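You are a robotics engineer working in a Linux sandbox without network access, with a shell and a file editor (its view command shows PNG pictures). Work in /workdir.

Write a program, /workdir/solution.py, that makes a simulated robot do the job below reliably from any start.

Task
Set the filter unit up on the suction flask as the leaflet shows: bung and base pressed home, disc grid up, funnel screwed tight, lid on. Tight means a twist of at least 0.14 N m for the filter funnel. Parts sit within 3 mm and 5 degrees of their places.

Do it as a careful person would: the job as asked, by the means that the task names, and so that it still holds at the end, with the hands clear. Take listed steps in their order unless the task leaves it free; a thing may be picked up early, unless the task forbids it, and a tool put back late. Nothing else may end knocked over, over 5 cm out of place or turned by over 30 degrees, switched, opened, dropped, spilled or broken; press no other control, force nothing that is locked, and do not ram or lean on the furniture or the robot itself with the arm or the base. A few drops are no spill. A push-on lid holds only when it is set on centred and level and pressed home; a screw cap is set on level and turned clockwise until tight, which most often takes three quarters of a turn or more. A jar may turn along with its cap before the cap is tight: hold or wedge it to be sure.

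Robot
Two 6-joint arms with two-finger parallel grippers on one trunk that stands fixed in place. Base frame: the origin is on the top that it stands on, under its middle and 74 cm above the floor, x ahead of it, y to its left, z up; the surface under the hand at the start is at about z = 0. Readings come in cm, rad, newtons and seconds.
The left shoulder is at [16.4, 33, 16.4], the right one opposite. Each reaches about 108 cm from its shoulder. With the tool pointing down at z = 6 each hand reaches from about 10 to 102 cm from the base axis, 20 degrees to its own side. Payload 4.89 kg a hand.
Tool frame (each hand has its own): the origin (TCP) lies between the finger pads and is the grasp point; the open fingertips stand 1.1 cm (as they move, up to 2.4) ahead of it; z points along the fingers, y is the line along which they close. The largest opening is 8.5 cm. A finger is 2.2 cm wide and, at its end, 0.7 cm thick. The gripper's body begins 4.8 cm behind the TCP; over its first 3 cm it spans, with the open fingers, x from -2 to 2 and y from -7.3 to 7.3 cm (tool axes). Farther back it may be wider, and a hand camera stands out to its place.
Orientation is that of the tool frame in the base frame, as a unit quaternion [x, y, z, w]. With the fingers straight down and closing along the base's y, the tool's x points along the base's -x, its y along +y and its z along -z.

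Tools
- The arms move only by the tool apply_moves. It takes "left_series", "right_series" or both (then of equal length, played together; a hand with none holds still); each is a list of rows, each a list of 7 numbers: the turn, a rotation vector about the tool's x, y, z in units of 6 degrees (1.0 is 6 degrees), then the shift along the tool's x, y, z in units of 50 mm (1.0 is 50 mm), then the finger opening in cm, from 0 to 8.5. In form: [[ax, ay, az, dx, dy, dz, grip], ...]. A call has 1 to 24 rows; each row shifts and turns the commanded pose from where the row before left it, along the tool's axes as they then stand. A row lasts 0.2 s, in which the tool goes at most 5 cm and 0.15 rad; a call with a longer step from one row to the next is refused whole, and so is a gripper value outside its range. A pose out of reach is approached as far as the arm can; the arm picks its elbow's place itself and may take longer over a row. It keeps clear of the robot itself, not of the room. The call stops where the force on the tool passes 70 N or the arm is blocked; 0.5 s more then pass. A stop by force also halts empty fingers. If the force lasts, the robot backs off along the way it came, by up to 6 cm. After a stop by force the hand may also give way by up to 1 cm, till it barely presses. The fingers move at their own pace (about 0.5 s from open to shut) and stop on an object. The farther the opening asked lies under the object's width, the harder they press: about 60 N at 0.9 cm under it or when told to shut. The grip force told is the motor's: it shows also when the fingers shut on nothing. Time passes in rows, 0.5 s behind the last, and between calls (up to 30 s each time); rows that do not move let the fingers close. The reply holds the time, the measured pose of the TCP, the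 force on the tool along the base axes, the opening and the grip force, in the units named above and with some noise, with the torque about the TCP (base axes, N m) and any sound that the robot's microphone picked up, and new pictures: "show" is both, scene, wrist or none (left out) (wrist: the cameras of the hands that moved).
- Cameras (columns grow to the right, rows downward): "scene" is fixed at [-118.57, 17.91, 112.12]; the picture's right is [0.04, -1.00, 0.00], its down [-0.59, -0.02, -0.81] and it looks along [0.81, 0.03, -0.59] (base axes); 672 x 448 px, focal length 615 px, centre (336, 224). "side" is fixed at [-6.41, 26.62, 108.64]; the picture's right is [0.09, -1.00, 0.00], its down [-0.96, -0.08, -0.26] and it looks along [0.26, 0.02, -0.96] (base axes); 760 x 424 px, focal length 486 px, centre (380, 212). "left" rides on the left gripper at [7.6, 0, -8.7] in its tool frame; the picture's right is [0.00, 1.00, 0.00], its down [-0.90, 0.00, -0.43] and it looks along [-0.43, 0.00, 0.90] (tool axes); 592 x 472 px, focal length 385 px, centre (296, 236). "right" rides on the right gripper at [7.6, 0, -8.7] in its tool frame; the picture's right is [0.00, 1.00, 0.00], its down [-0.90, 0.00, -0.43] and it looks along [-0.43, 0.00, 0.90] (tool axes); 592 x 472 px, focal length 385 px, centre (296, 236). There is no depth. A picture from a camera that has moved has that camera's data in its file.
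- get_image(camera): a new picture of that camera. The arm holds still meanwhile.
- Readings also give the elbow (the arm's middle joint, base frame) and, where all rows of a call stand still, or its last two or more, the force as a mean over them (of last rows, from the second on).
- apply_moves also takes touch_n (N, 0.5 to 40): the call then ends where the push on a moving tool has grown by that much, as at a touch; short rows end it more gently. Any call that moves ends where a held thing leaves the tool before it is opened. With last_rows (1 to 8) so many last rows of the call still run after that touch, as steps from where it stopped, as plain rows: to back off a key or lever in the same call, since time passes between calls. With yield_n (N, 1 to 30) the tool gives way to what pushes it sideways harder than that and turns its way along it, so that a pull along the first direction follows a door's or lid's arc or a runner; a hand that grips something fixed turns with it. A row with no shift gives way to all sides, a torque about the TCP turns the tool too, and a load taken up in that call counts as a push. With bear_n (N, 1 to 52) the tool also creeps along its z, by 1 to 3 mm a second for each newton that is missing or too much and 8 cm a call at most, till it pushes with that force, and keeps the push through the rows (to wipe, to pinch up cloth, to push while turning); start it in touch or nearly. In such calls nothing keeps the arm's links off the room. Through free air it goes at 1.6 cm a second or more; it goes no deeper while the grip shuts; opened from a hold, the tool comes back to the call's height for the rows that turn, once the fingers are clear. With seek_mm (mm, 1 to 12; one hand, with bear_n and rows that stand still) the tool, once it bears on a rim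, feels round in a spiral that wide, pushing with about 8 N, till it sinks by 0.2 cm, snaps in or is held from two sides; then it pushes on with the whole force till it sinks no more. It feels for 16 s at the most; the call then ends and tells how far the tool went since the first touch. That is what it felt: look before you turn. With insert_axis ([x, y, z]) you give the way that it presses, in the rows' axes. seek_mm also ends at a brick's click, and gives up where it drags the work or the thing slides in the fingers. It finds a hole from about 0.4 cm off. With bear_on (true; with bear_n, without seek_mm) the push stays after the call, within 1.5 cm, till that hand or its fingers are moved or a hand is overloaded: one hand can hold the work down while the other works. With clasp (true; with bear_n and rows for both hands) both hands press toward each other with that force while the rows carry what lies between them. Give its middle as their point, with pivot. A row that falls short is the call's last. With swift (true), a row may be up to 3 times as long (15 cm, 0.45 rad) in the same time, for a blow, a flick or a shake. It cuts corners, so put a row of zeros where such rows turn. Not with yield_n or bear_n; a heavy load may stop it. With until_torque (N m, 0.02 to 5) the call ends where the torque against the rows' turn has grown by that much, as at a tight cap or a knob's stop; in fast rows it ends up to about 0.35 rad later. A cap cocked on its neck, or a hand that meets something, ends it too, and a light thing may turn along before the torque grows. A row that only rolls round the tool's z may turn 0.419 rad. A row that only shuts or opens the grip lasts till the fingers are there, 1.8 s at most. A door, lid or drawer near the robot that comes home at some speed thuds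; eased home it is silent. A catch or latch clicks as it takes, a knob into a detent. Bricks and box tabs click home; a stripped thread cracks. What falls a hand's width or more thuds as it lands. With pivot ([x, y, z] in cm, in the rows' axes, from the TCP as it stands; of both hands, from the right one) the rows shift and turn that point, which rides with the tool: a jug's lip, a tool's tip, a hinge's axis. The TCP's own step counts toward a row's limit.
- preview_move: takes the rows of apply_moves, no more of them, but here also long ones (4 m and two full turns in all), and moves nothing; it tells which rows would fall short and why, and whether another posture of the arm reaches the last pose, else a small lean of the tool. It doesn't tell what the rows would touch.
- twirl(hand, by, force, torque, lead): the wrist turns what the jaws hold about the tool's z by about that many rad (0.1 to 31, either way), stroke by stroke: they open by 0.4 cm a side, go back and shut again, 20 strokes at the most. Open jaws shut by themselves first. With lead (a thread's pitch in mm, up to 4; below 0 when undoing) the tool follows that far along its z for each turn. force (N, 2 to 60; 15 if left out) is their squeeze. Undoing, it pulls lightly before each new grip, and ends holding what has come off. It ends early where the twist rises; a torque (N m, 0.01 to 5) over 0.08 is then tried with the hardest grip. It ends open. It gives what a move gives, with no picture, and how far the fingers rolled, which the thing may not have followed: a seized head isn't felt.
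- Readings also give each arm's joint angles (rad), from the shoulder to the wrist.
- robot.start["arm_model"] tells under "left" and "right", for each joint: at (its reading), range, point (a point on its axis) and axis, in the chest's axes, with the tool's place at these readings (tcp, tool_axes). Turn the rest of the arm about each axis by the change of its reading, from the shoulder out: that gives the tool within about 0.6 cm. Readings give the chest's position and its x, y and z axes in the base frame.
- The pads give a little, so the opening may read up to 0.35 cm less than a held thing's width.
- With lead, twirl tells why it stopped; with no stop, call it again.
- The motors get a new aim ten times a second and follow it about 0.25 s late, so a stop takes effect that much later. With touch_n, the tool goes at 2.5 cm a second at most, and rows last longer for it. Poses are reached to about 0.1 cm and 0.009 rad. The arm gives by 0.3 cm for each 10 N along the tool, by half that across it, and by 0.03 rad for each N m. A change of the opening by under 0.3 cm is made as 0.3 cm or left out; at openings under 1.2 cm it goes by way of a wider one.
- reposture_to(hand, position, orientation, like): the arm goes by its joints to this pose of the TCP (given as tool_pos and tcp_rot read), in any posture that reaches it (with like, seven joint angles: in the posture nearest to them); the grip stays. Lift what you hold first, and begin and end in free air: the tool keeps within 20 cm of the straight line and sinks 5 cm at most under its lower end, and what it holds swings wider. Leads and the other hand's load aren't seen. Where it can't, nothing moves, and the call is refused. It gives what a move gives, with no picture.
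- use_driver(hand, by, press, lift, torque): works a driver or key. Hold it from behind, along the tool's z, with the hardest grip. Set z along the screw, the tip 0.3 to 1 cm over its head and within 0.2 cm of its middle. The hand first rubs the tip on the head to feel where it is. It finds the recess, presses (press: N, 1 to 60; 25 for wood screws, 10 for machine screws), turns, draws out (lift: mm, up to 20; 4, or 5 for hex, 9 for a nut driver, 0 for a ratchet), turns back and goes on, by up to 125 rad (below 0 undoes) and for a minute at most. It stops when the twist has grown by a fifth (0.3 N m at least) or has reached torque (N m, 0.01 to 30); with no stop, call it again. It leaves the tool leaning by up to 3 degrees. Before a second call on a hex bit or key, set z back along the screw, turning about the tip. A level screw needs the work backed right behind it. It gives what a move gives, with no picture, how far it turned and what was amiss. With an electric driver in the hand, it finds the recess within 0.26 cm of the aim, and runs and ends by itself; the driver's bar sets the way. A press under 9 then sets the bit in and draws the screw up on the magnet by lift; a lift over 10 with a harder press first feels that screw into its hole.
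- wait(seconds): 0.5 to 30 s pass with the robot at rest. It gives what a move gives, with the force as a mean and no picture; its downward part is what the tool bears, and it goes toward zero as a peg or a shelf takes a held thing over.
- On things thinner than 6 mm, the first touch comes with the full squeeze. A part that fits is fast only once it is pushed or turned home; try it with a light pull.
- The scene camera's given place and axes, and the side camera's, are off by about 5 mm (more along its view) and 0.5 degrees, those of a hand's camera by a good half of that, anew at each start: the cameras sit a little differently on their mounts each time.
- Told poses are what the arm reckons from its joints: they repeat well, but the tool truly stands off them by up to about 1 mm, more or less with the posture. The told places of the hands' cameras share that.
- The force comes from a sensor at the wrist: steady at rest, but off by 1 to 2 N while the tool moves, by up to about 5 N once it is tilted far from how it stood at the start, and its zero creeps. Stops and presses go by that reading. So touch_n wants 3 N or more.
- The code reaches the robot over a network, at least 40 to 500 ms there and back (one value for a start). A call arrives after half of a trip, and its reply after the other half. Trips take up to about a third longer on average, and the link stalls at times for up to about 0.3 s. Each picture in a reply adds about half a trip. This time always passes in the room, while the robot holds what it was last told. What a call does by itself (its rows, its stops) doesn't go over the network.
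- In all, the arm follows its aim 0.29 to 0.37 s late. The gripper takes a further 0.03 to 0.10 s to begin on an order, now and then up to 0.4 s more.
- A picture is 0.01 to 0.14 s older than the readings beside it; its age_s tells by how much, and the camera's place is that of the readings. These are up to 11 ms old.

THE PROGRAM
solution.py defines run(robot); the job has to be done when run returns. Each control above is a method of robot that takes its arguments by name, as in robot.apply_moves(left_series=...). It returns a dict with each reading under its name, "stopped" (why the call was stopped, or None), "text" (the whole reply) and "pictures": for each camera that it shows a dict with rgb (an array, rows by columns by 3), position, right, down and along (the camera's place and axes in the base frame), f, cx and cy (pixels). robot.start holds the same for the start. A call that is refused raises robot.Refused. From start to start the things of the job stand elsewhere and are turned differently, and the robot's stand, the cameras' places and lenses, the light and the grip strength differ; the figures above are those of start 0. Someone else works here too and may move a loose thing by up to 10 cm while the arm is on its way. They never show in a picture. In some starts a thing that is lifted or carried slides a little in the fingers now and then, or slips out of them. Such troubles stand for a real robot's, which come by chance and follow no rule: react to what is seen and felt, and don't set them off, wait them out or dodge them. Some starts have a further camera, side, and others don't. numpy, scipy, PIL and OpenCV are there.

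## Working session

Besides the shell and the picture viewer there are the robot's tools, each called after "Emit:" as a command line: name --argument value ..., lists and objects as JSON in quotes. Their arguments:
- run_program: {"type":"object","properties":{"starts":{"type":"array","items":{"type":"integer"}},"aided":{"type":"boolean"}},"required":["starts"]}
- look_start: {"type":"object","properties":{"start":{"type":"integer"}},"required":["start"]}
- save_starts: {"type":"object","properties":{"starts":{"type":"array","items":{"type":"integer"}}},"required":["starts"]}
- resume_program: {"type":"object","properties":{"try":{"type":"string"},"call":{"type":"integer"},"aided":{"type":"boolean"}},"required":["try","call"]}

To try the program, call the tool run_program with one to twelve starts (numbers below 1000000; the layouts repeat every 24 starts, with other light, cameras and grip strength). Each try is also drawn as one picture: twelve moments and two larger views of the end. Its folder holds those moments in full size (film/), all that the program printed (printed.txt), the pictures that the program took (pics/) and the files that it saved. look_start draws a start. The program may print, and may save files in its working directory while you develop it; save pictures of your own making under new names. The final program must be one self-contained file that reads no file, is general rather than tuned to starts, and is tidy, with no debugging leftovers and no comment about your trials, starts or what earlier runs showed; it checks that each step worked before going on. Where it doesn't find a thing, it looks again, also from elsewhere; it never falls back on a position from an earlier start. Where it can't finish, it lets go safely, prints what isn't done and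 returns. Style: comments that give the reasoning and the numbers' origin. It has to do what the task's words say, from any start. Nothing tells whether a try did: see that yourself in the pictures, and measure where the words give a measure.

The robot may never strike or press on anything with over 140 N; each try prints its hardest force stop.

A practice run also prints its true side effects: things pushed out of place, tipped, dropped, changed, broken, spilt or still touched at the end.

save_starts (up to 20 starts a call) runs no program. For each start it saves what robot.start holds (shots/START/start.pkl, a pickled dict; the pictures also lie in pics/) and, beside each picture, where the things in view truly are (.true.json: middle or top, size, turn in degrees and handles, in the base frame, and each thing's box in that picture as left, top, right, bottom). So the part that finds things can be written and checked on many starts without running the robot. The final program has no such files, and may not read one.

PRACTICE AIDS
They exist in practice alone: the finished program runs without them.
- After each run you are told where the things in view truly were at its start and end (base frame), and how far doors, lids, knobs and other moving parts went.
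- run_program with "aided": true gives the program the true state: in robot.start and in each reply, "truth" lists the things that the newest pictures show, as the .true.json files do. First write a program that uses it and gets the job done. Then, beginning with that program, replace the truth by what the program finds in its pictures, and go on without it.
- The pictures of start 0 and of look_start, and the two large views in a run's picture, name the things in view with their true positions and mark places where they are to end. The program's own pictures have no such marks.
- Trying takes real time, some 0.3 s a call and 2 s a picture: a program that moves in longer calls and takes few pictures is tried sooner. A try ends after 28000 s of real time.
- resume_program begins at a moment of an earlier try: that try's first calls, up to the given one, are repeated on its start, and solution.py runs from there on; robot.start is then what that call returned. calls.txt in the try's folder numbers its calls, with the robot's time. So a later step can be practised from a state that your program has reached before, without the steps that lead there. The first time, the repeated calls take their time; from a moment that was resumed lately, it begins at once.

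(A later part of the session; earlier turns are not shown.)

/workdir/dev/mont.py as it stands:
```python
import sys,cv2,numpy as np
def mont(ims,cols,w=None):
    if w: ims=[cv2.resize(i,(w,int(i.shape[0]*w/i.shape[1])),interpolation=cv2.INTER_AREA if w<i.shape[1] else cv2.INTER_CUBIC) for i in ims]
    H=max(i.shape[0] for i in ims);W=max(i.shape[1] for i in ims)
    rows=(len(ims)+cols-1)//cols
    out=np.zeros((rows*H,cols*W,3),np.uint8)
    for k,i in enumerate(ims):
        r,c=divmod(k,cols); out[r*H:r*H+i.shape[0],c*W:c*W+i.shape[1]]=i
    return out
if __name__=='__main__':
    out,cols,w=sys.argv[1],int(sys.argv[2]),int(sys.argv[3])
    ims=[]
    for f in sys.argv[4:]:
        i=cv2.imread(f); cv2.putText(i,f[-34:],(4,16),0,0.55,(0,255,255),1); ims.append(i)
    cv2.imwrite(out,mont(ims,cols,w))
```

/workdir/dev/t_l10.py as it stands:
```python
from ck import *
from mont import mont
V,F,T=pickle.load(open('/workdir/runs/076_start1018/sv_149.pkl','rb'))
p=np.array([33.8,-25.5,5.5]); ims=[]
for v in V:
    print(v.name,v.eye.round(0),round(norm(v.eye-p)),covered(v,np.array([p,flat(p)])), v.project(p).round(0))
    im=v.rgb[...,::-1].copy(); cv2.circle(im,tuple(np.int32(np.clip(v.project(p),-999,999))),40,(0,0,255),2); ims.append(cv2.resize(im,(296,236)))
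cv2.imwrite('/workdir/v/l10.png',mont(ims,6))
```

Emit:
run_program --starts '[1018,600010,146,2410,2402,2417,2434,2408]' --aided true

```text
start 1018: the program ran to its end; ended at 1110 s after 558 calls; force stops 0; side effects: none; picture: runs/079_start1018/film.png
truly, at the start (base frame, cm): suction flask middle [33.8, -25.5, 5.5], turned 101.0 degrees; filter disc middle [18.9, -46.8, 0.5], turned -43.0 degrees; funnel lid middle [39.4, -56.1, 1.3], turned -169.0 degrees; silicone bung middle [12.3, -30.8, 1.4], turned -78.0 degrees; filter base middle [22.0, -13.0, 2.8], turned -52.0 degrees; filter funnel middle [25.7, -34.9, 2.8], turned 15.0 degrees
truly, at the end (base frame, cm): suction flask middle [34.8, -25.3, 5.5], turned 84.0 degrees; filter disc middle [34.8, -25.5, 15.9], turned 12.0 degrees; funnel lid middle [34.9, -25.6, 23.3], turned 41.0 degrees; silicone bung middle [34.8, -25.5, 11.1], turned 122.0 degrees; filter base middle [34.8, -25.5, 11.7], turned -101.0 degrees; filter funnel middle [34.8, -25.5, 18.7], turned 65.0 degrees
Trouble with the bung: the flask stands where no hand can work on it.
Trouble with the disc: it slipped out of the fingers.
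The filter unit is set up.
stack 6 calls 558 real 1551 cpu 272 MB 360

start 600010: the program ran to its end; ended at 912 s after 421 calls; force stops 0; side effects: none; picture: runs/079_start600010/film.png
truly, at the start (base frame, cm): suction flask middle [33.8, -25.5, 5.5], turned 101.0 degrees; filter disc middle [18.9, -46.8, 0.5], turned -43.0 degrees; funnel lid middle [39.4, -56.1, 1.3], turned -169.0 degrees; silicone bung middle [12.3, -30.8, 1.4], turned -78.0 degrees; filter base middle [22.0, -13.0, 2.8], turned -52.0 degrees; filter funnel middle [25.7, -34.9, 2.8], turned 15.0 degrees
truly, at the end (base frame, cm): suction flask middle [34.5, -25.7, 5.5], turned 86.0 degrees; filter disc middle [34.5, -25.9, 15.9], turned -160.0 degrees; funnel lid middle [34.5, -26.0, 23.3], turned -123.0 degrees; silicone bung middle [34.5, -25.9, 11.1], turned -39.0 degrees; filter base middle [34.5, -25.9, 11.7], turned 108.0 degrees; filter funnel middle [34.5, -25.9, 18.7], turned 101.0 degrees
Trouble with the bung: no hand can take it where it lies.
The filter unit is set up.
stack 6 calls 421 real 1369 cpu 244 MB 331

start 146: the program ran to its end; ended at 757 s after 337 calls; force stops 1, the hardest at 70 N; side effects: none; picture: runs/079_start146/film.png
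truly, at the start (base frame, cm): suction flask middle [24.7, -33.2, 5.5], turned 147.0 degrees; filter disc middle [42.6, -35.7, 0.5], turned 37.0 degrees; funnel lid middle [53.1, -32.6, 1.3], turned 41.0 degrees; silicone bung middle [20.3, -20.6, 1.4], turned -45.0 degrees; filter base middle [34.1, -15.5, 2.8], turned 6.0 degrees; filter funnel middle [35.5, -58.4, 2.8], turned -15.0 degrees; filter leaflet middle [52.8, -4.3, 13.3], turned -53.0 degrees; green oxygen sensor middle [57.7, -59.1, 4.3], turned -45.0 degrees; blue acidity sensor middle [60.3, -61.6, 4.3], turned -45.0 degrees; yellow turbidity sensor middle [62.8, -64.2, 4.3], turned -45.0 degrees; red conductivity sensor middle [65.4, -66.7, 4.3], turned -45.0 degrees; sensor holder middle [64.4, -65.7, 2.5], turned -45.0 degrees; wiper shaft middle [67.9, -69.3, 5.5], turned -45.0 degrees; wiper brush middle [71.2, -72.6, 4.0], turned -45.0 degrees
truly, at the end (base frame, cm): suction flask middle [25.6, -33.0, 5.5], turned 129.0 degrees; funnel lid middle [25.8, -33.2, 23.3], turned 40.0 degrees; silicone bung middle [25.7, -33.2, 11.1], turned -114.0 degrees; filter base middle [25.7, -33.2, 11.7], turned 61.0 degrees; filter funnel middle [25.7, -33.2, 18.7], turned -176.0 degrees
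The filter unit is set up.
stack 6 calls 337 real 1066 cpu 155 MB 334

start 2410: the program ran to its end; ended at 858 s after 415 calls; force stops 1, the hardest at 72 N; side effects: none; picture: runs/079_start2410/film.png
truly, at the start (base frame, cm): suction flask middle [33.8, -25.5, 5.5], turned 101.0 degrees; filter disc middle [18.9, -46.8, 0.5], turned -43.0 degrees; funnel lid middle [39.4, -56.1, 1.3], turned -169.0 degrees; silicone bung middle [12.3, -30.8, 1.4], turned -78.0 degrees; filter base middle [22.0, -13.0, 2.8], turned -52.0 degrees; filter funnel middle [25.7, -34.9, 2.8], turned 15.0 degrees; filter leaflet middle [46.7, -7.5, 13.3], turned -36.0 degrees
truly, at the end (base frame, cm): suction flask middle [34.2, -25.8, 5.5], turned 50.0 degrees; filter disc middle [34.1, -26.0, 15.9], turned 175.0 degrees; funnel lid middle [34.0, -26.1, 23.3], turned -124.0 degrees; silicone bung middle [34.0, -26.0, 11.1], turned 58.0 degrees; filter base middle [34.0, -26.0, 11.7], turned -145.0 degrees; filter funnel middle [34.0, -26.0, 18.7], turned 72.0 degrees
Trouble with the bung: the arm fell short of its aim.
The filter unit is set up.
stack 6 calls 415 real 1332 cpu 246 MB 332

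start 2402: the program ran to its end; ended at 721 s after 355 calls; force stops 0; side effects: none; picture: runs/079_start2402/film.png
truly, at the start (base frame, cm): suction flask middle [24.7, -33.2, 5.5], turned 147.0 degrees; filter disc middle [42.6, -35.7, 0.5], turned 37.0 degrees; funnel lid middle [53.1, -32.6, 1.3], turned 41.0 degrees; silicone bung middle [20.3, -20.6, 1.4], turned -45.0 degrees; filter base middle [34.1, -15.5, 2.8], turned 6.0 degrees; filter funnel middle [35.5, -58.4, 2.8], turned -15.0 degrees; filter leaflet middle [52.8, -4.3, 13.3], turned -53.0 degrees; green oxygen sensor middle [57.7, -59.1, 4.3], turned -45.0 degrees; blue acidity sensor middle [60.3, -61.6, 4.3], turned -45.0 degrees; yellow turbidity sensor middle [62.8, -64.2, 4.3], turned -45.0 degrees; red conductivity sensor middle [65.4, -66.7, 4.3], turned -45.0 degrees; stem holder middle [13.1, -13.1, 1.8], turned -45.0 degrees; sensor holder middle [64.4, -65.7, 2.5], turned -45.0 degrees; wiper shaft middle [67.9, -69.3, 5.5], turned -45.0 degrees
truly, at the end (base frame, cm): suction flask middle [25.5, -32.9, 5.5], turned 114.0 degrees; filter disc middle [25.6, -33.1, 15.9], turned -8.0 degrees; funnel lid middle [25.6, -33.2, 23.3], turned 41.0 degrees; silicone bung middle [25.6, -33.1, 11.1], turned 66.0 degrees; filter base middle [25.6, -33.1, 11.7], turned 46.0 degrees; filter funnel middle [25.6, -33.1, 18.7], turned -116.0 degrees
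Trouble with the lid: the fingers did not get hold of it.
The filter unit is set up.
stack 6 calls 355 real 1024 cpu 145 MB 318

start 2417: the program ran to its end; ended at 1637 s after 851 calls; force stops 0; side effects: wj funnel lid on the floor; picture: runs/079_start2417/film.png
truly, at the start (base frame, cm): suction flask middle [19.5, -26.9, 5.5], turned 23.0 degrees; filter disc middle [35.4, -41.2, 0.5], turned 131.0 degrees; funnel lid middle [41.3, -18.6, 1.3], turned -93.0 degrees; silicone bung middle [27.3, -50.0, 1.4], turned 68.0 degrees; filter base middle [28.7, -13.9, 2.8], turned 5.0 degrees; filter funnel middle [50.0, -40.2, 2.8], turned -124.0 degrees; filter leaflet middle [47.0, 1.6, 13.3], turned -40.0 degrees; stem holder middle [13.1, -13.1, 1.8], turned -45.0 degrees
truly, at the end (base frame, cm): suction flask middle [19.9, -26.5, 5.5], turned 9.0 degrees; filter disc middle [19.7, -26.6, 15.9], turned -61.0 degrees; silicone bung middle [19.7, -26.6, 11.1], turned 90.0 degrees; filter base middle [19.7, -26.6, 11.7], turned 79.0 degrees; filter funnel middle [19.7, -26.6, 18.7], turned -121.0 degrees; new plate middle [-40.3, 14.8, 0.5], turned -45.0 degrees; cell base middle [-43.8, 33.9, 5.5], turned -45.0 degrees; cracked plate middle [-64.4, 38.9, 0.5], turned -45.0 degrees
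Trouble with the lid: it slipped out of the fingers.
Trouble with the lid: the lid is nowhere to be seen.
Trouble with the lid: the lid is nowhere to be seen.
Trouble with the lid: the lid is nowhere to be seen.
Not done: lid
stack 5 calls 851 real 2141 cpu 476 MB 391

start 2434: the program ran to its end; ended at 791 s after 356 calls; force stops 0; side effects: none; picture: runs/079_start2434/film.png
truly, at the start (base frame, cm): suction flask middle [33.8, -25.5, 5.5], turned 101.0 degrees; filter disc middle [18.9, -46.8, 0.5], turned -43.0 degrees; funnel lid middle [39.4, -56.1, 1.3], turned -169.0 degrees; silicone bung middle [12.3, -30.8, 1.4], turned -78.0 degrees; filter base middle [22.0, -13.0, 2.8], turned -52.0 degrees; filter funnel middle [25.7, -34.9, 2.8], turned 15.0 degrees; filter leaflet middle [46.7, -7.5, 13.3], turned -36.0 degrees
truly, at the end (base frame, cm): suction flask middle [34.4, -25.1, 5.5], turned 91.0 degrees; filter disc middle [34.4, -25.3, 15.9], turned -138.0 degrees; funnel lid middle [34.5, -25.3, 23.3], turned -124.0 degrees; silicone bung middle [34.4, -25.3, 11.1], turned -34.0 degrees; filter base middle [34.4, -25.3, 11.7], turned 114.0 degrees; filter funnel middle [34.4, -25.3, 18.7], turned -100.0 degrees
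The filter unit is set up.
stack 6 calls 356 real 1222 cpu 217 MB 334

start 2408: the program ran to its end; ended at 891 s after 395 calls; force stops 0; side effects: none; picture: runs/079_start2408/film.png
truly, at the start (base frame, cm): suction flask middle [20.6, -32.4, 5.5], turned -45.0 degrees; filter disc middle [-2.9, -23.8, 0.5], turned -111.0 degrees; funnel lid middle [44.2, -48.1, 1.3], turned -85.0 degrees; silicone bung middle [10.2, -26.3, 1.4], turned 23.0 degrees; filter base middle [17.4, -14.7, 2.8], turned -144.0 degrees; filter funnel middle [25.7, -50.7, 2.8], turned -175.0 degrees; filter leaflet middle [39.2, -6.4, 13.3], turned -55.0 degrees; stem holder middle [6.0, -13.1, 1.8], turned -45.0 degrees
truly, at the end (base frame, cm): suction flask middle [28.5, -32.1, 5.5], turned -61.0 degrees; filter disc middle [28.4, -31.9, 15.9], turned -177.0 degrees; funnel lid middle [28.3, -32.0, 23.3], turned -70.0 degrees; silicone bung middle [28.4, -31.9, 11.1], turned -102.0 degrees; filter base middle [28.4, -31.9, 11.7], turned 64.0 degrees; filter funnel middle [28.4, -31.9, 18.7], turned -135.0 degrees
Trouble with the bung: the fingers did not get hold of it.
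Trouble with the bung: no hand can take it where it lies.
The filter unit is set up.
stack 6 calls 395 real 1338 cpu 236 MB 314
```

```bash
cd /workdir && cp v/solution_073.py solution.py && dev/sm.sh $(cd runs; ls -d 079_*); for r in runs/079_*; do echo $r; grep -B1 -m2 "spot flask" $r/log.txt | cut -c1-110; done
```

```text
== 079_start1018
@0 found143 t90/90 found143 t0/0 found143 t0/0 S:fl found213 t0/0 S:bu found238 t0/0 lose:fl @238 SETBACK('THE FLASK STANDS WHERE NO HAND CAN WORK ON IT') @238 S:fl found262 t0/0 r30 bu@9.91 snap @302 r60 snap ba@7.65 @344 r30 SLIP di@5.74 @362 S:di found389 t0/0 r-45 di@-0.05 r-0 di@15.58 @440 S:fu found471 t91/91 r75 fu@15.22 r-0 t T T @523 r30 li@21.97
== 079_start146
@0 r15 bu@9.82 snap @172 !!, 'st 7: the force on the tool passed its limit at 70 N (the readings  @175 r75 ba@7.86 snap @217 r-0 di@15.46m1 @254 r-90 fu@15.24 r-0 t T T @306 r-0 li@22.01
== 079_start2402
@0 r15 bu@ snap @143 r75 snap ba@7.74 @185 r-0 di@15.55m2 r-0 di@15.43 @256 r60 fu@15.26 r-0 t T T @309 r-0 @318 SETBACK('THE FINGERS DID NOT GET HOLD OF IT') @321 lose:li found323 t0/0 r-0 li@21.94
== 079_start2408
@0 r15 r30 @125 SETBACK('THE FINGERS DID NOT GET HOLD OF IT') @128 lose:bu r15 @144 SETBACK('NO HAND CAN TAKE IT WHERE IT LIES') @144 r-60 bu@-0.08 r-0 bu@9.79 snap @199 r60 ba@7.83 snap @241 r-15 di@-0.04 r-0 di@15.59 @293 r120 fu@2.94 r45 fu@15.34 r-0 t T T @363 r-0 li@21.93
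== 079_start2410
@0 found152 t0/0 found152 t90/90 found152 t0/0 found152 t91/91 found152 t0/0 r-35 @166 BLOCKED('THE ARM FELL SHORT OF ITS AIM') @167 bu@ r-0 bu@ snap @213 r60 snap ba@7.64 @256 !!, 'st 6: the force on the tool passed its limit at 72 N (the readings  @259 r-45 di@0.02 r-0 di@15.39 @310 r-75 fu@2.94 r30 fu@15.23 r-0 t T T @379 r-0 li@21.97
== 079_start2417
@0 lose:bu r45 bu@10.05 snap @153 r75 snap ba@7.69 @198 r-30 di@0.15 r-0 di@15.55 @248 r120 fu@2.95 r45 fu@15.24 r-0 t T T @318 r-0 SLIP @333 lose:li S:li @506 MISSING('THE LID IS NOWHERE TO BE SEEN') @506 lose:li S:li @681 MISSING('THE LID IS NOWHERE TO BE SEEN') @681 lose:li S:li @849 MISSING('THE LID IS NOWHERE TO BE SEEN')
== 079_start2434
@0 r30 bu@9.89 snap @147 r60 ba@7.77 snap @188 r30 di@0.06 r-0 di@m1 @245 lose:fu found252 t91/91 r65 fu@0.06 r30 fu@15.26 r-0 t T T @323 r-0 li@
== 079_start600010
@0 lose:bu @111 SETBACK('NO HAND CAN TAKE IT WHERE IT LIES') @111 S:bu found141 t0/0 r30 bu@9.83 snap @181 r60 snap ba@7.68 @222 r30 di@0.06 r-0 di@15.57m3 @293 S:fu found321 t92/91 r-75 fu@2.94 r30 fu@15.25 r-0 t T T @387 r-0 li@21.96
runs/079_start1018
[49 90s]   sightings [(0.05, 14, -79, 0), (0.03, 36, -57, 0), (0.02, 36, 6, 0)]
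[49 90s] spot flask False 0  TRUE [33.8, -25.5, 5.5] y101.0 t0 z0.0
[101 193s]   sightings [(0.08, 71, -1, 0), (0.03, 37, -57, 0), (0.02, -25, 11, 0)]
[101 193s] spot flask False 0  TRUE [33.8, -25.5, 5.5] y101.0 t0 z0.0
runs/079_start146
[50 99s]   sightings [(0.15, 24, -33, 0), (0.06, 58, -18, 0), (0.05, -13, 24, 0)]
[50 99s] spot flask False 1  TRUE [24.7, -33.2, 5.5] y147.0 t0 z0.0
[103 243s]   sightings [(0.24, 24, -33, 0), (0.09, -44, -42, 0), (0.08, -15, 24, 0)]
[103 244s] spot flask True 1 [ 24.87 -33.51   5.5 ] tilt 0.0 z 0.00 TRUE [24.7, -33.2, 5.5] y147.0 t0 z0.0
runs/079_start2402
[49 83s]   sightings [(0.29, 24, -33, 0), (0.08, 57, -20, 0), (0.07, 52, -34, 0)]
[49 83s] spot flask True 1 [ 24.91 -33.35   5.5 ] tilt 0.0 z 0.00 TRUE [24.7, -33.2, 5.5] y147.0 t0 z0.0
[100 204s]   sightings [(0.36, 25, -33, 0), (0.12, 56, -20, 0), (0.04, 51, -33, 0)]
[100 205s] spot flask True 2 [ 25.04 -33.35   5.5 ] tilt 0.0 z 0.00 TRUE [24.7, -33.2, 5.5] y147.0 t0 z0.0
runs/079_start2408
[49 97s]   sightings [(0.45, 20, -32, 0), (0.07, 73, -78, 0), (0.04, 43, -46, 0)]
[49 97s] spot flask True 1 [ 20.25 -32.5    5.5 ] tilt 0.0 z 0.00 TRUE [20.6, -32.4, 5.5] y-45.0 t0 z0.0
[99 225s]   sightings [(0.45, 20, -32, 0), (0.12, 73, -78, 0), (0.11, 50, -60, 0)]
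[99 226s] spot flask True 2 [ 20.31 -32.51   5.5 ] tilt 0.0 z 0.00 TRUE [20.6, -32.4, 5.5] y-45.0 t0 z0.0
runs/079_start2410
[50 88s]   sightings [(0.38, 33, -25, 0), (0.08, 56, -14, 0), (0.06, 57, -67, 0)]
[50 88s] spot flask True 1 [ 33.6  -25.76   5.5 ] tilt 0.0 z 0.00 TRUE [33.8, -25.5, 5.5] y101.0 t0 z0.0
[102 206s]   sightings [(0.45, 33, -25, 0), (0.12, 5, -37, 0), (0.11, 58, -20, 0)]
[102 206s] spot flask True 2 [ 33.67 -25.67   5.5 ] tilt 0.0 z 0.00 TRUE [33.8, -25.5, 5.5] y101.0 t0 z0.0
runs/079_start2417
[49 96s]   sightings [(0.45, 19, -27, 0), (0.08, 56, -13, 0), (0.04, -12, 38, 0)]
[49 96s] spot flask True 1 [ 19.13 -27.13   5.5 ] tilt 0.0 z 0.00 TRUE [19.5, -26.9, 5.5] y23.0 t0 z0.0
[100 218s]   sightings [(0.49, 19, -27, 0), (0.15, 57, -59, 0), (0.08, 94, -41, 0)]
[100 219s] spot flask True 2 [ 19.17 -27.06   5.5 ] tilt 0.0 z 0.00 TRUE [19.5, -26.9, 5.5] y23.0 t0 z0.0
runs/079_start2434
[51 98s]   sightings [(0.38, 33, -25, 0), (0.05, 57, -66, 0), (0.04, 64, -13, 0)]
[51 98s] spot flask True 1 [ 33.82 -25.77   5.5 ] tilt 0.0 z 0.00 TRUE [33.8, -25.5, 5.5] y101.0 t0 z0.0
[105 232s]   sightings [(0.55, 33, -25, 0), (0.07, 58, -19, 0), (0.05, 57, -66, 0)]
[105 233s] spot flask True 1 [ 33.84 -25.71   5.5 ] tilt 0.0 z 0.00 TRUE [33.8, -25.5, 5.5] y101.0 t0 z0.0
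runs/079_start600010
[50 99s]   sightings [(0.08, 67, -77, 0), (0.06, 57, -67, 0), (0.04, 37, -57, 0)]
[50 99s] spot flask False 0  TRUE [33.8, -25.5, 5.5] y101.0 t0 z0.0
[103 210s]   sightings [(0.43, 33, -25, 0), (0.09, 57, -67, 0), (0.07, 37, -57, 0)]
[103 210s] spot flask True 1 [ 33.8  -25.93   5.5 ] tilt 0.0 z 0.00 TRUE [33.8, -25.5, 5.5] y101.0 t0 z0.0
```

```bash
cd /workdir && awk -F'[][ ]' '$2>=318 && $2<=340' runs/079_start2417/log.txt | cut -c1-260; awk '$1>=318 && $1<=334' runs/079_start2417/joints.txt | cut -c1-170 | grep -v get_image; echo; awk -F'[][ ]' '$2>=153 && $2<=175' runs/079_start2410/log.txt | cut -c1-330; awk '$1>=160 && $1<=168' runs/079_start2410/joints.txt | cut -c1-170| grep -v get_image; sed -n 50,330p src/90_job.py
```

```text
[318 1062s] CHECKPOINT
[318 1062s] pick_up lid
[320 1066s] confirm lid True 1 m0.94 s0.94 n94 [ 41.24 -18.6    1.3 ] tilt 0.0 z -0.00 TRUE [41.3, -18.6, 1.3] y-93.0 t0 z0.0
[323 1069s] confirm lid True 1 m0.90 s0.90 n127 [ 41.21 -18.58   1.27] tilt 0.0 z -0.03 TRUE [41.3, -18.6, 1.3] y-93.0 t0 z0.0
[323 1069s] grip way(right -0 c0.9) lid
[325 1073s]   r {'touch_n': 6.0} n18 g3.4 [41.22, -18.62, 4.32] F [0.5, -0.1, 0.7] M [-0.01, 0.06, 0.01] op 3.45 0.0 
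[326 1074s]   r {'touch_n': 6.0} n2 g3.4 [41.23, -18.62, 3.72] F [0.2, -0.6, 0.9] M [0.07, -0.01, 0.01] op 3.45 0.1 
[327 1075s]   r {} n3 g0.9 [41.23, -18.54, 3.74] F [0.1, -0.5, 0.2] M [0.06, -0.01, -0.01] op 1.57 43.4 
[328 1078s] deliver right lid
[329 1080s] hold lid ['0.81', '0.79'] 118 [-0.08  0.   -0.01  0.01 -0.28  0.  ] [ 41.22 -18.45   4.27] tilt 0.2 z 2.97 TRUE [41.2, -18.5, 4.3] y-93.0 t0 z3.0
[331 1086s] confirm funnel True 1 m0.60 s0.66 n244 [ 19.75 -26.52  18.65] tilt 0.0 z 14.75 TRUE [19.7, -26.6, 18.7] y-121.0 t0 z14.8
[332 1088s]   r {} n3 g0.9 [19.38, -26.74, 29.31] F [0.6, 0.2, 0.7] M [-0.05, 0.07, -0.01] op 0.96 0.0 ['heard: thud', 'st 3: the held thing left the tool']
[332 1088s] SETBACK Slipped('it slipped out of the fingers')
[333 1089s]   r {} n3 g0.9 [19.38, -26.73, 29.33] F [0.1, 0.1, 0.7] M [-0.04, 0.0, -0.01] op 0.96 0.1 ['heard: thud, thud']
[333 1089s] CHECKPOINT
[333 1089s] locate lid
[337 1097s] lose lid
[337 1097s] inspect False lid 2 s0.47 n229 [ 19.83 -26.38  22.66] tilt 9.2 z 21.38 TRUE [74.7, -208.3, -72.7] y126.0 t0 z-74.0
[337 1097s] search lid
318 apply_moves [0.101, -0.003, 0.0, 0.696, 0.691, 1.574, -1.456] [0.145, -0.885, 0.0, 2.25, 1.372, 1.574, -2.552] 8.53 7.25
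319 apply_moves [0.101, -0.003, 0.0, 0.696, 0.691, 1.574, -1.456] [0.271, -0.127, 0.0, 2.128, 2.0, 1.576, -2.611] 8.53 7.25
321 apply_moves [0.101, -0.003, 0.0, 0.696, 0.691, 1.574, -1.456] [0.271, -0.127, 0.0, 2.129, 2.0, 1.576, -2.611] 8.53 3.45
322 apply_moves [0.101, -0.003, 0.0, 0.696, 0.691, 1.574, -1.456] [0.265, -0.003, 0.0, 2.262, 2.262, 1.567, -2.616] 8.53 3.45
324 apply_moves [0.101, -0.003, 0.0, 0.696, 0.691, 1.574, -1.456] [0.26, -0.002, 0.0, 2.265, 2.265, 1.567, -2.621] 8.53 3.45
325 apply_moves [0.101, -0.003, 0.0, 0.696, 0.691, 1.574, -1.456] [0.26, 0.117, 0.0, 2.33, 2.447, 1.567, -2.621] 8.53 3.45
326 apply_moves [0.101, -0.003, 0.0, 0.696, 0.691, 1.574, -1.456] [0.26, 0.131, 0.0, 2.337, 2.47, 1.567, -2.621] 8.53 3.45
327 apply_moves [0.101, -0.003, 0.0, 0.696, 0.691, 1.574, -1.456] [0.269, 0.133, 0.0, 2.334, 2.468, 1.576, -2.613] 8.53 1.57
328 apply_moves [0.101, -0.003, 0.0, 0.696, 0.691, 1.574, -1.456] [0.269, 0.061, 0.0, 2.302, 2.363, 1.576, -2.613] 8.53 1.57
330 apply_moves [0.101, -0.003, 0.0, 0.696, 0.691, 1.574, -1.456] [0.129, -0.822, 0.0, 1.997, 1.178, 1.571, -2.494] 8.53 1.51
332 apply_moves [0.101, -0.003, 0.0, 0.696, 0.691, 1.574, -1.456] [0.14, -0.874, 0.0, 2.192, 1.319, 1.578, -2.473] 8.53 0.96
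333 apply_moves [0.101, -0.003, 0.0, 0.696, 0.691, 1.574, -1.456] [0.14, -0.874, 0.0, 2.19, 1.318, 1.578, -2.475] 8.53 0.96
334 apply_moves [0.101, -0.003, 0.0, 0.696, 0.691, 1.574, -1.456] [0.204, -0.819, 0.0, 2.035, 1.216, 1.578, -2.41] 8.53 0.96

[157 598s] confirm bung True 1 m0.92 s0.92 n69 [ 12.18 -30.9    1.33] tilt 0.0 z -0.02 TRUE [12.3, -30.8, 1.4] y-78.0 t0 z0.0
[157 598s] confirm disc True 1 m0.94 s0.94 n46 [ 18.83 -46.92   0.45] tilt 0.0 z -0.00 TRUE [18.9, -46.8, 0.5] y-43.0 t0 z0.0
[157 599s] confirm funnel True 1 m0.67 s0.67 n297 [ 25.61 -35.     2.83] tilt 91.6 z 2.93 TRUE [25.7, -34.9, 2.8] y15.0 t91 z-0.1
[160 603s] confirm bung True 1 m0.96 s0.96 n87 [ 12.19 -30.91   1.33] tilt 0.0 z -0.02 TRUE [12.3, -30.8, 1.4] y-78.0 t0 z0.0
[160 603s] grip way(right -35 c2.4) bung
[162 607s]   r {'touch_n': 6.0} n19 g6.0 [12.22, -30.13, 4.31] F [-1.1, -0.8, -2.0] M [-0.03, -0.15, 0.08] op 6.02 0.1 
[163 608s]   r {'touch_n': 6.0} n3 g6.0 [12.15, -30.55, 3.85] F [-1.1, -0.8, -2.6] M [-0.08, -0.15, 0.09] op 6.02 0.0 
[164 610s]   r {} n3 g3.5 [12.14, -30.53, 3.88] F [-1.0, -0.9, -2.3] M [-0.05, -0.14, 0.08] op 3.81 14.1 
[165 612s]   r {} n6 g3.5 [12.12, -30.56, 4.51] F [-1.2, -1.2, -2.6] M [0.0, -0.18, 0.09] op 3.81 13.7 ["right hand out of reach, approached as far as the arm can: row 2 (row 2: the arm would meet the robot's body; short by 0.5 cm and 0.0 rad)"]
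[166 614s] SETBACK Blocked('the arm fell short of its aim')
[167 616s]   r {} n3 g3.5 [12.13, -30.55, 3.89] F [-2.3, -1.8, -1.6] M [0.1, -0.25, 0.17] op 3.81 13.8 
[167 616s] CHECKPOINT
[167 616s] deliver right bung
[168 618s] hold bung ['0.51', '0.67', '0.67'] 59 [ 0.    0.   -0.01  0.01 -0.04  0.  ] [ 12.06 -30.89   1.2 ] tilt 0.5 z -0.15 TRUE [12.2, -30.8, 1.4] y-77.0 t1 z0.0
[168 626s] lay_down right
[172 659s]   r {'touch_n': 4.0} n24 g3.5 [-11.79, -18.83, 4.65] F [-1.5, -1.4, -0.4] M [0.15, -0.22, -0.06] op 3.81 14.2 
[173 664s]   r {'touch_n': 4.0} n19 g3.5 [-11.78, -18.8, 3.86] F [-1.5, -0.5, -0.1] M [0.07, -0.21, -0.01] op 3.81 13.7 ['st 11: TOUCH']
[173 664s]     PUT bung [-45.68   6.74  -0.2 ]
[173 664s] let_go right
[175 668s] pick_up bung
161 apply_moves [0.293, 0.072, 0.0, 0.618, 0.689, 1.569, -2.084] [0.887, -0.342, 0.0, 2.545, 1.705, 1.941, -0.592] 8.51 6.02
162 apply_moves [0.293, 0.072, 0.0, 0.618, 0.689, 1.569, -2.084] [0.803, -0.323, 0.0, 2.691, 1.902, 1.979, -0.672] 8.51 6.02
163 apply_moves [0.293, 0.072, 0.0, 0.618, 0.689, 1.569, -2.084] [0.792, -0.323, 0.0, 2.71, 1.927, 1.984, -0.682] 8.51 6.02
164 apply_moves [0.293, 0.072, 0.0, 0.618, 0.689, 1.569, -2.084] [0.794, -0.323, 0.0, 2.709, 1.925, 1.984, -0.681] 8.51 3.81
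165 apply_moves [0.293, 0.072, 0.0, 0.618, 0.689, 1.569, -2.084] [0.794, -0.349, 0.0, 2.698, 1.888, 1.984, -0.682] 8.51 3.81
166 apply_moves [0.293, 0.072, 0.0, 0.618, 0.689, 1.569, -2.084] [0.796, -0.326, 0.0, 2.71, 1.927, 1.986, -0.679] 8.51 3.81
167 apply_moves [0.293, 0.072, 0.0, 0.618, 0.689, 1.569, -2.084] [0.796, -0.326, 0.0, 2.71, 1.927, 1.986, -0.677] 8.51 3.81
        for other in moved:
            place.lose(other)
        for other in moved:
            if not place.spot(other, [view], place.last_seen[other], 14):
                self.locate(other)
        return None if moved else view

    def locate(self, part):
        """Finds a lost part: on the stack if it was lost over that, and else on the bench."""
        place = self.place
        if (part not in place.stack and place.last_seen[part][2] > 10
                and norm(flat(place.last_seen[part] - place.last_seen[FLASK])) < 12):
            place.note(part, shift(flat(place.last_seen[FLASK]) + SEATS[part].loose * Z))
            if self.inspect(part, self.look_at_seat(part)):
                return
        place.search(part)

    def planner(self, part):
        place = self.place
        if FLASK not in place.poses:
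            self.locate(FLASK)
        if part not in place.poses and not place.load:
            self.locate(part)
        return Planner(place, part, self.failures, part in self.out_of_reach)

    # Taking it

    def approach(self, part):
        """Brings a hand before the part, open and lined up with it."""
        place = self.place
        for _ in range(4):
            planner = self.planner(part)
            ways = planner.grasps()
            if not ways:
                self.bring_in_reach(part)
                raise Setback("no hand can take it where it lies")
            hand = ways[0].hand
            place.park(OTHER[hand], planner.work)
            if self.find(hand, part, ways[0].joints):
                way = self.go_to([way for way in ways if way.hand == hand])
                if place.confirm(part, [place.look(hand)], 0.2):
                    return way
        raise Setback("it is not where it was seen")

    def go_to(self, ways):
        """Travels to the beginning of one of the ways, all of one hand, and gives that one."""
        hand = ways[0].hand
        if hand not in self.place.load:
            ways = [way for way in ways if way.hold.width == ways[0].hold.width]
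            self.rig.set_grip(hand, ways[0].hold.width + PLAY)
        return ways[self.place.travel(hand, [way.joints for way in ways])]

    def grip(self, way, part):
        """From the stand-off straight in, and shut."""
        rig, hand, goal = self.rig, way.hand, self.place.poses[part] @ way.tool
        rig.straight(hand, goal @ shift(-STAND_OFF * Z))
        self.engaged[hand] = way.hold
        # The second, short stage makes good what the joints lag in the first.
        blocked = any(rig.feel(hand, apply(goal, -short * Z) - rig.pose(hand)[:3, 3], 0.3, 1.5 * TOUCH)
                      for short in (0.6, 0.0))
        if not blocked:
            rig.set_grip(hand, way.hold.width - SQUEEZE)
        if blocked or not self.grips(hand, way.hold, 0.3):
            self.failures.append(goal)
            raise Setback("the fingers did not get hold of it")

    def grips(self, hand, hold, excess=np.inf):
        """The pads give by up to 0.35 cm; empty fingers reach the opening that was asked."""
        return -0.55 < self.rig.opening(hand) - hold.width < excess

    def let_go(self, hand):
        self.rig.set_grip(hand, self.engaged.pop(hand).width + PLAY)
        self.place.load.pop(hand, None)
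        clear = self.rig.pose(hand) @ shift(-STAND_OFF * Z)
        try:
            self.rig.straight(hand, clear, 1.0)
        except Slipped:     # the robot also tells so when fingertips come off what they have pressed on
            self.rig.straight(hand, clear, 1.0)

    def pick_up(self, part):
        place, rig = self.place, self.rig
        way = self.approach(part)
        self.grip(way, part)
        pose = place.poses.pop(part)
        place.load[way.hand] = part, way.hold
        place.mapped_without[part] = place.bench.stations
        place.handled.add(part)
        self.out_of_reach.discard(part)
        rig.snaps, self.screwed = 0, 0.0
        rig.move_by(way.hand, lift_of(part, pose) * Z)

    def hindrance(self, part):
        """A loose part that lies close by one that could not be taken, or None."""
        place = self.place
        return next((other for other in place.poses if other not in (*place.stack, *self.out_of_reach)
                     and part in self.out_of_reach and norm(place.last_seen[other] - place.last_seen[part]) < 10), None)

    def shove(self, part):
        """Pushes a part that no hand can take out of its corner, if there is a way to."""
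        place, rig, planner = self.place, self.rig, self.planner(part)
        for way, start, course in sorted(planner.shoves(), key=lambda shove: shove[0].cost)[:1]:
            place.park(OTHER[way.hand], planner.work)
            if self.find(way.hand, part, way.joints):
                self.go_to([way])
                self.engaged[way.hand] = way.hold
                self.failures.append(shift(start) @ way.tool)
                if not rig.feel(way.hand, start + way.tool[:3, 3] - rig.pose(way.hand)[:3, 3], 0.3, 1.5 * TOUCH):
                    rig.feel(way.hand, course, 0.3, 1.5 * TOUCH)
                    rig.move_by(way.hand, -unit(course))
                    place.note(part, shift(course) @ place.poses[part])
                self.let_go(way.hand)

    def bring_in_reach(self, part):
        """For a part that no hand can take: sets the flask aside if that helps, and else pushes the part."""
        place, again = self.place, part in self.out_of_reach
        if again:
            place.mapped_without.pop(part, None)
            place.bench.trim()
        move = removal(self.planner(FLASK), part)
        if move:
            return self.set_aside(*move)
        if again:
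            self.shove(part)
        self.look_afresh(part)

    def look_afresh(self, part):
        """A new search for a part also maps its surroundings anew, which may be all it takes to reach it."""
        self.out_of_reach.add(part)
        self.place.lose(part)

    def make_room(self):
        """Sets the flask a little aside, if it stands too close by a shoulder to be worked on."""
        planner = self.planner(FLASK)
        if crampedness(self.place, planner.work[0]) == np.inf:
            move = removal(planner)
            if not move:
                if FLASK in self.out_of_reach:
                    self.place.bench.trim()
                self.look_afresh(FLASK)
                raise Setback("the flask stands where no hand can work on it")
            self.set_aside(*move)

    def set_aside(self, way, step):
        """Carries the flask, with whatever is on it, just over the bench."""
        place, rig, hand = self.place, self.rig, way.hand
        place.park(OTHER[hand], [place.last_seen[FLASK]])
        if not (self.find(hand, FLASK, way.joints) and self.go_to([way])
                and place.confirm(FLASK, [place.look(hand)], 0.2)):
            raise Setback("the flask is not where it was seen")
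        self.grip(way, FLASK)
        foot, start = place.poses[FLASK][:3, 3], rig.pose(hand)[:3, 3]
        try:
            rig.move_by(hand, lift_of(FLASK, place.poses[FLASK]) * Z)
            rig.move_by(hand, step)
            rig.feel(hand, -1.2 * Z, 0.1, TOUCH)
        finally:    # if it slips on the way, it has come as far as the hand
            for part, pose in list(place.poses.items()):
                if norm(flat(pose[:3, 3] - foot)) < 2:
                    place.note(part, shift(flat(rig.pose(hand)[:3, 3] - start)) @ pose)
        self.let_go(hand)

    def check_hold(self, hand):
        """Measures how the part sits in the fingers, and takes that for the hold. Gives the view."""
        place, view = self.place, self.rig.look(hand)
        part, hold = place.load[hand]
        if not self.grips(hand, hold):
            raise Setback("it is no longer in the fingers")
        hold, guess, contact = copy.copy(hold), view.tool @ inv(hold.tool), view.tool @ shift(hold.contact)
        stack = [(other.solid, place.poses[other]) for other in place.stack if other in place.poses]
        # Flat pads leave it free to slide between them and to swing round the line they close along.
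        fit = refit(part.solid, guess, contact, [0.1, 0.03, 0.1, 0.01, 0.02, 0.01],
                    [0.5, 0.03, 0.5, 0.01, 0.15, 0.01], [view], stack)
        place.load[hand] = part, hold
        if not hold.askew and (fit.support < 0.25 or not self.grips(hand, hold, 0.3)):
            hold.askew, hold.cost = True, None
            hold.tool = inv(swung_pose(part, guess, contact, view, stack)) @ view.tool
            raise Setback("it has swung round in the fingers")
        hold.tool = inv(fit.pose) @ view.tool
        view.held = place.carried(hand, view.tool)
        return view

    def held_pose(self, hand):
        return self.rig.pose(hand) @ inv(self.place.load[hand][1].tool)

    # Setting it down

    def deliver(self, hand, part):
        """Sets the held part on its seat if this hold allows, and else where it can be taken anew."""
        for _ in range(3):
            planner = self.planner(part)
            planner.parked[OTHER[hand]] = self.rig.joints(OTHER[hand])
            self.check_hold(hand)
            hold = self.place.load[hand][1]
            ways = planner.seatings(hand, hold) if hold.cost is not None else []
            if not ways:
                return self.lay_down(hand, planner, planner.detours[1])
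            first = self.find(hand, SEATS[part].carrier, ways[0].joints)
            if first:
                self.go_to(ways)
                return self.set_on(hand, part, first)
            self.place.park(OTHER[hand], [self.place.last_seen[FLASK]])
        raise Setback("the flask is not where it was seen")

    def lay_down(self, hand, planner, layings=()):
        """Lays the held part on the bench: in the cheapest of the layings, or else wherever it can."""
        place = self.place
        part, hold = place.load[hand]
        layings = [*layings, *((99.0, rest, rest) for _, rest in planner.layings())]
        # More is left to the touch than was planned if the part has shifted in the fingers.
        options = sorted(((onward + way.cost + 20 * felt, way, rest)
                          for onward, released, rest in layings for felt in (0.2, 0.7)
                          for way in planner.releases(hand, hold, released, felt)[:1]), key=lambda option: option[0])
        rest = options[place.travel(hand, [way.joints for _, way, _ in options])][2]
        if not self.rig.feel(hand, -(HOVER + 1.2 + part.height * hold.askew) * Z, 0.1, TOUCH):
            place.top[within(10, rest[:3, 3])] = 0
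            raise Setback("there is no bench under it")
        place.note(part, rest)
        self.let_go(hand)

    def seat_of(self, part):
        return flat(self.place.last_seen[FLASK]) + SEATS[part].rim * Z

    def line_up(self, hand, foot):
        """Brings the held part upright, with its foot at that point."""
        goal = frame(foot, Z, self.held_pose(hand)[:3, 0]) @ self.place.load[hand][1].tool
        self.rig.straight(hand, goal, 0.7)

    def lift_to(self, hand, height):
        self.rig.move_by(hand, (height - self.held_pose(hand)[2, 3]) * Z)

    def take_aim(self, hand, part, earlier):
        """Measures the held part and its seat in one picture, where the camera's errors cancel."""
        view = self.check_hold(hand)
        if not all(self.place.confirm(SEATS[part].carrier, views, 0.12) for views in ([view], [*earlier, view])):
            raise Setback("the flask is not where it was seen")
        return view

    def set_on(self, hand, part, view):
        """Lines the part up by eye, and lets it down till it is felt to have gone in."""
        rig, seat = self.rig, SEATS[part]
        self.check_hold(hand)
        for gap in (1.6, 0.9):
            self.line_up(hand, self.seat_of(part) + gap * Z)
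            view = self.take_aim(hand, part, [view])
        groping = Groping(unit(self.seat_of(part) - view.eye), seat.slack)
        lowest = seat.home - 0.4 - 0.07 * seat.push     # the arm gives by up to 0.5 mm a newton
        # Fingertips that reach far down the part land on the rim before it is in very deep.
        tips = apply(self.place.load[hand][1].tool, fingertip(rig.opening(hand)) * Z)[2]
        entered = np.clip(seat.rim - tips + 0.07, seat.entered, seat.rim - 0.11)
        # Sliding round on the rim would rock the light flask, so the part is lifted for each try.
        for attempt in range(1, 25):
            # The joints lag by about 1 mm in the way they last went: the aim is set on the way down.
            for gap in (0.7, 0.5, 0.3):
                self.line_up(hand, self.seat_of(part) + groping.best() + gap * Z)
            # An edge that merely catches on the rim gets past it at a second or third touch.
            for _ in range(3):
                touched = rig.feel(hand, (lowest - self.held_pose(hand)[2, 3]) * Z, 0.1, seat.push)
                if self.held_pose(hand)[2, 3] < entered:
                    self.check_hold(hand)       # the hand also goes deep if the part slides up in it
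                    break
            if not touched:
                break
            if self.held_pose(hand)[2, 3] < entered:
                self.place.note(part, self.held_pose(hand))
                return self.let_go(hand)
            groping.missed(flat(self.held_pose(hand)[:3, 3] - self.seat_of(part)))
            self.lift_to(hand, seat.rim + 0.9)
            if attempt % 4 == 0:
                self.take_aim(hand, part, [])       # the tries may have nudged the flask
        self.failures.append(rig.pose(hand))
        raise Setback("it did not go into its seat")

    # Making it fast

    def over(self, part, holds):
        """The ways from above to a part on the stack: by the first hold that has any, and the better hand."""
        planner = self.planner(part)
        pose = shift(self.place.poses[part][:3, 3])
        for hold in holds:
            ways = max((planner.ways(hand, hold, pose, HOVER, False) for hand in HANDS),
                       key=lambda ways: len(ways) - 3 * ways[0].cost if ways else -99)
```

```bash
cd /workdir/dev && sed -i 's#076_start1018/sv_149#079_start1018/sv_143#; s#covered(v,np.array(\[p,flat(p)\]))#covered(v,np.array([p,flat(p)]),105)#' t_l10.py && python3 t_l10.py && sed -n 1,40p ../runs/079_start1018/log.txt | cut -c1-150
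```

```text
left [64. 29. 53.] 78 [ True  True] [386. 279.]
left [54. 27. 66.] 83 [False False] [1054. -635.]
right [ 20. -68.  71.] 79 [False False] [379. -39.]
left [40. 28. 71.] 85 [False False] [-21. 185.]
right [ 22. -91.  53.] 82 [False False] [-55. 189.]
left [54. 29. 66.] 84 [ True  True] [413. 204.]
left [58. 33. 70.] 91 [ True  True] [407. 350.]
left [58. 23. 70.] 85 [False False] [683. -92.]
right [ 22. -83.  67.] 84 [False  True] [  9. 108.]
left [63. 27. 52.] 76 [False False] [1371. -604.]
right [ 30. -72.  72.] 82 [False False] [119.   3.]
left [53. 21. 71.] 82 [False False] [ 488. -462.]
left [53. 41. 75.] 98 [False False] [194. 571.]
left [62. 30. 55.] 80 [ True  True] [150. 255.]
right [ 15. -87.  71.] 92 [False  True] [433. 339.]
left [67. 23. 56.] 78 [False False] [835. -59.]
right [ 11. -72.  72.] 84 [False False] [581. 121.]
right [ 26. -87.  71.] 90 [ True  True] [ 41. 262.]
right [ 28. -81.  71.] 86 [False False] [-85.   3.]
right [  7. -82.  75.] 93 [False False] [599. 361.]
[0 0s] CHECKPOINT
[49 90s]   sightings [(0.05, 14, -79, 0), (0.03, 36, -57, 0), (0.02, 36, 6, 0)]
[49 90s] spot flask False 0  TRUE [33.8, -25.5, 5.5] y101.0 t0 z0.0
[101 193s]   sightings [(0.08, 71, -1, 0), (0.03, 37, -57, 0), (0.02, -25, 11, 0)]
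[101 193s] spot flask False 0  TRUE [33.8, -25.5, 5.5] y101.0 t0 z0.0
[143 299s]   sightings [(0.11, 61, -67, 65)]
[143 299s] spot bung False 0  TRUE [12.3, -30.8, 1.4] y-78.0 t0 z0.0
[143 365s]   sightings [(0.65, 22, -13, 90), (0.62, 22, -37, 0), (0.37, 26, -31, 67)]
[143 365s] spot base True 5 [ 22.02 -13.08   2.69] tilt 90.5 z 2.72 TRUE [22.0, -13.0, 2.8] y-52.0 t90 z0.0
[143 398s]   sightings [(0.64, 19, -46, 0), (0.37, 38, -55, 0), (0.32, 66, -10, 89)]
[143 398s] spot disc True 2 [ 19.14 -46.69   0.38] tilt 0.0 z -0.07 TRUE [18.9, -46.8, 0.5] y-43.0 t0 z0.0
[143 433s]   sightings [(0.23, 27, -34, 0), (0.2, 27, -31, 91), (0.2, 21, -10, 0)]
[143 433s] spot funnel False 2  TRUE [25.7, -34.9, 2.8] y15.0 t91 z-0.1
[143 487s]   sightings [(0.63, 39, -55, 0), (0.46, 93, -21, 142), (0.29, 18, -47, 141)]
[143 487s] spot lid True 2 [ 39.39 -55.79   1.25] tilt 0.0 z -0.05 TRUE [39.4, -56.1, 1.3] y-169.0 t0 z0.0
[143 489s] locate flask
[143 489s] search flask
[167 550s]   sightings [(0.05, 21, -6, 0), (0.03, 40, -20, 0), (0.03, 8, -3, 0)]
[213 639s]   sightings [(0.32, 33, -25, 0), (0.07, 37, -56, 0), (0.04, 35, 5, 0)]
[213 639s] spot flask True 1 [ 34.   -25.57   5.5 ] tilt 0.0 z 0.00 TRUE [33.8, -25.5, 5.5] y101.0 t0 z0.0
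[213 639s] locate bung
[213 639s] search bung
[238 689s]   sightings [(0.8, 12, -30, 0), (0.0, 30, -18, 0), (0.0, 22, 1, 0)]
[238 704s] spot bung True 1 [ 12.59 -30.89   1.36] tilt 0.0 z 0.01 TRUE [12.3, -30.8, 1.4] y-78.0 t0 z0.0
[238 709s] lose flask
[238 709s] SETBACK Setback('the flask stands where no hand can work on it')
[238 709s] CHECKPOINT
[238 709s] locate flask
[238 709s] search flask
[262 773s]   sightings [(0.25, 34, -25, 0), (0.1, 58, -22, 0), (0.07, 49, -16, 0)]
[262 774s] spot flask True 1 [ 34.09 -25.82   5.5 ] tilt 0.0 z 0.00 TRUE [33.8, -25.5, 5.5] y101.0 t0 z0.0
[262 774s] pick_up bung
[266 785s] confirm bung True 1 m0.89 s0.89 n84 [ 12.3  -30.68   1.34] tilt 0.0 z -0.01 TRUE [12.3, -30.8, 1.4] y-78.0 t0 z0.0
[269 789s] confirm bung True 1 m0.85 s0.85 n125 [ 12.35 -30.73   1.32] tilt 0.0 z -0.03 TRUE [12.3, -30.8, 1.4] y-78.0 t0 z0.0
[269 789s] grip way(right 30 c6.7) bung
[271 793s]   r {'touch_n': 6.0} n18 g6.0 [12.53, -30.03, 3.92] F [0.5, -1.1, 1.7] M [0.3, 0.04, -0.08] op 6.0 0.1 
[272 794s]   r {'touch_n': 6.0} n2 g6.0 [12.55, -30.29, 3.46] F [0.3, -1.2, 2.1] M [0.34, 0.01, -0.05] op 6.0 0.1 
[273 797s]   r {} n3 g3.5 [12.5, -30.29, 3.51] F [0.0, -1.7, 3.0] M [0.26, 0.02, -0.08] op 3.84 20.4 
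[274 800s] deliver right bung
[275 802s] hold bung ['0.36', '0.47', '0.48'] 114 [-0.01 -0.    0.01 -0.02 -0.04  0.02] [ 12.32 -31.31   4.07] tilt 0.1 z 2.72 TRUE [12.4, -30.9, 4.3]
```

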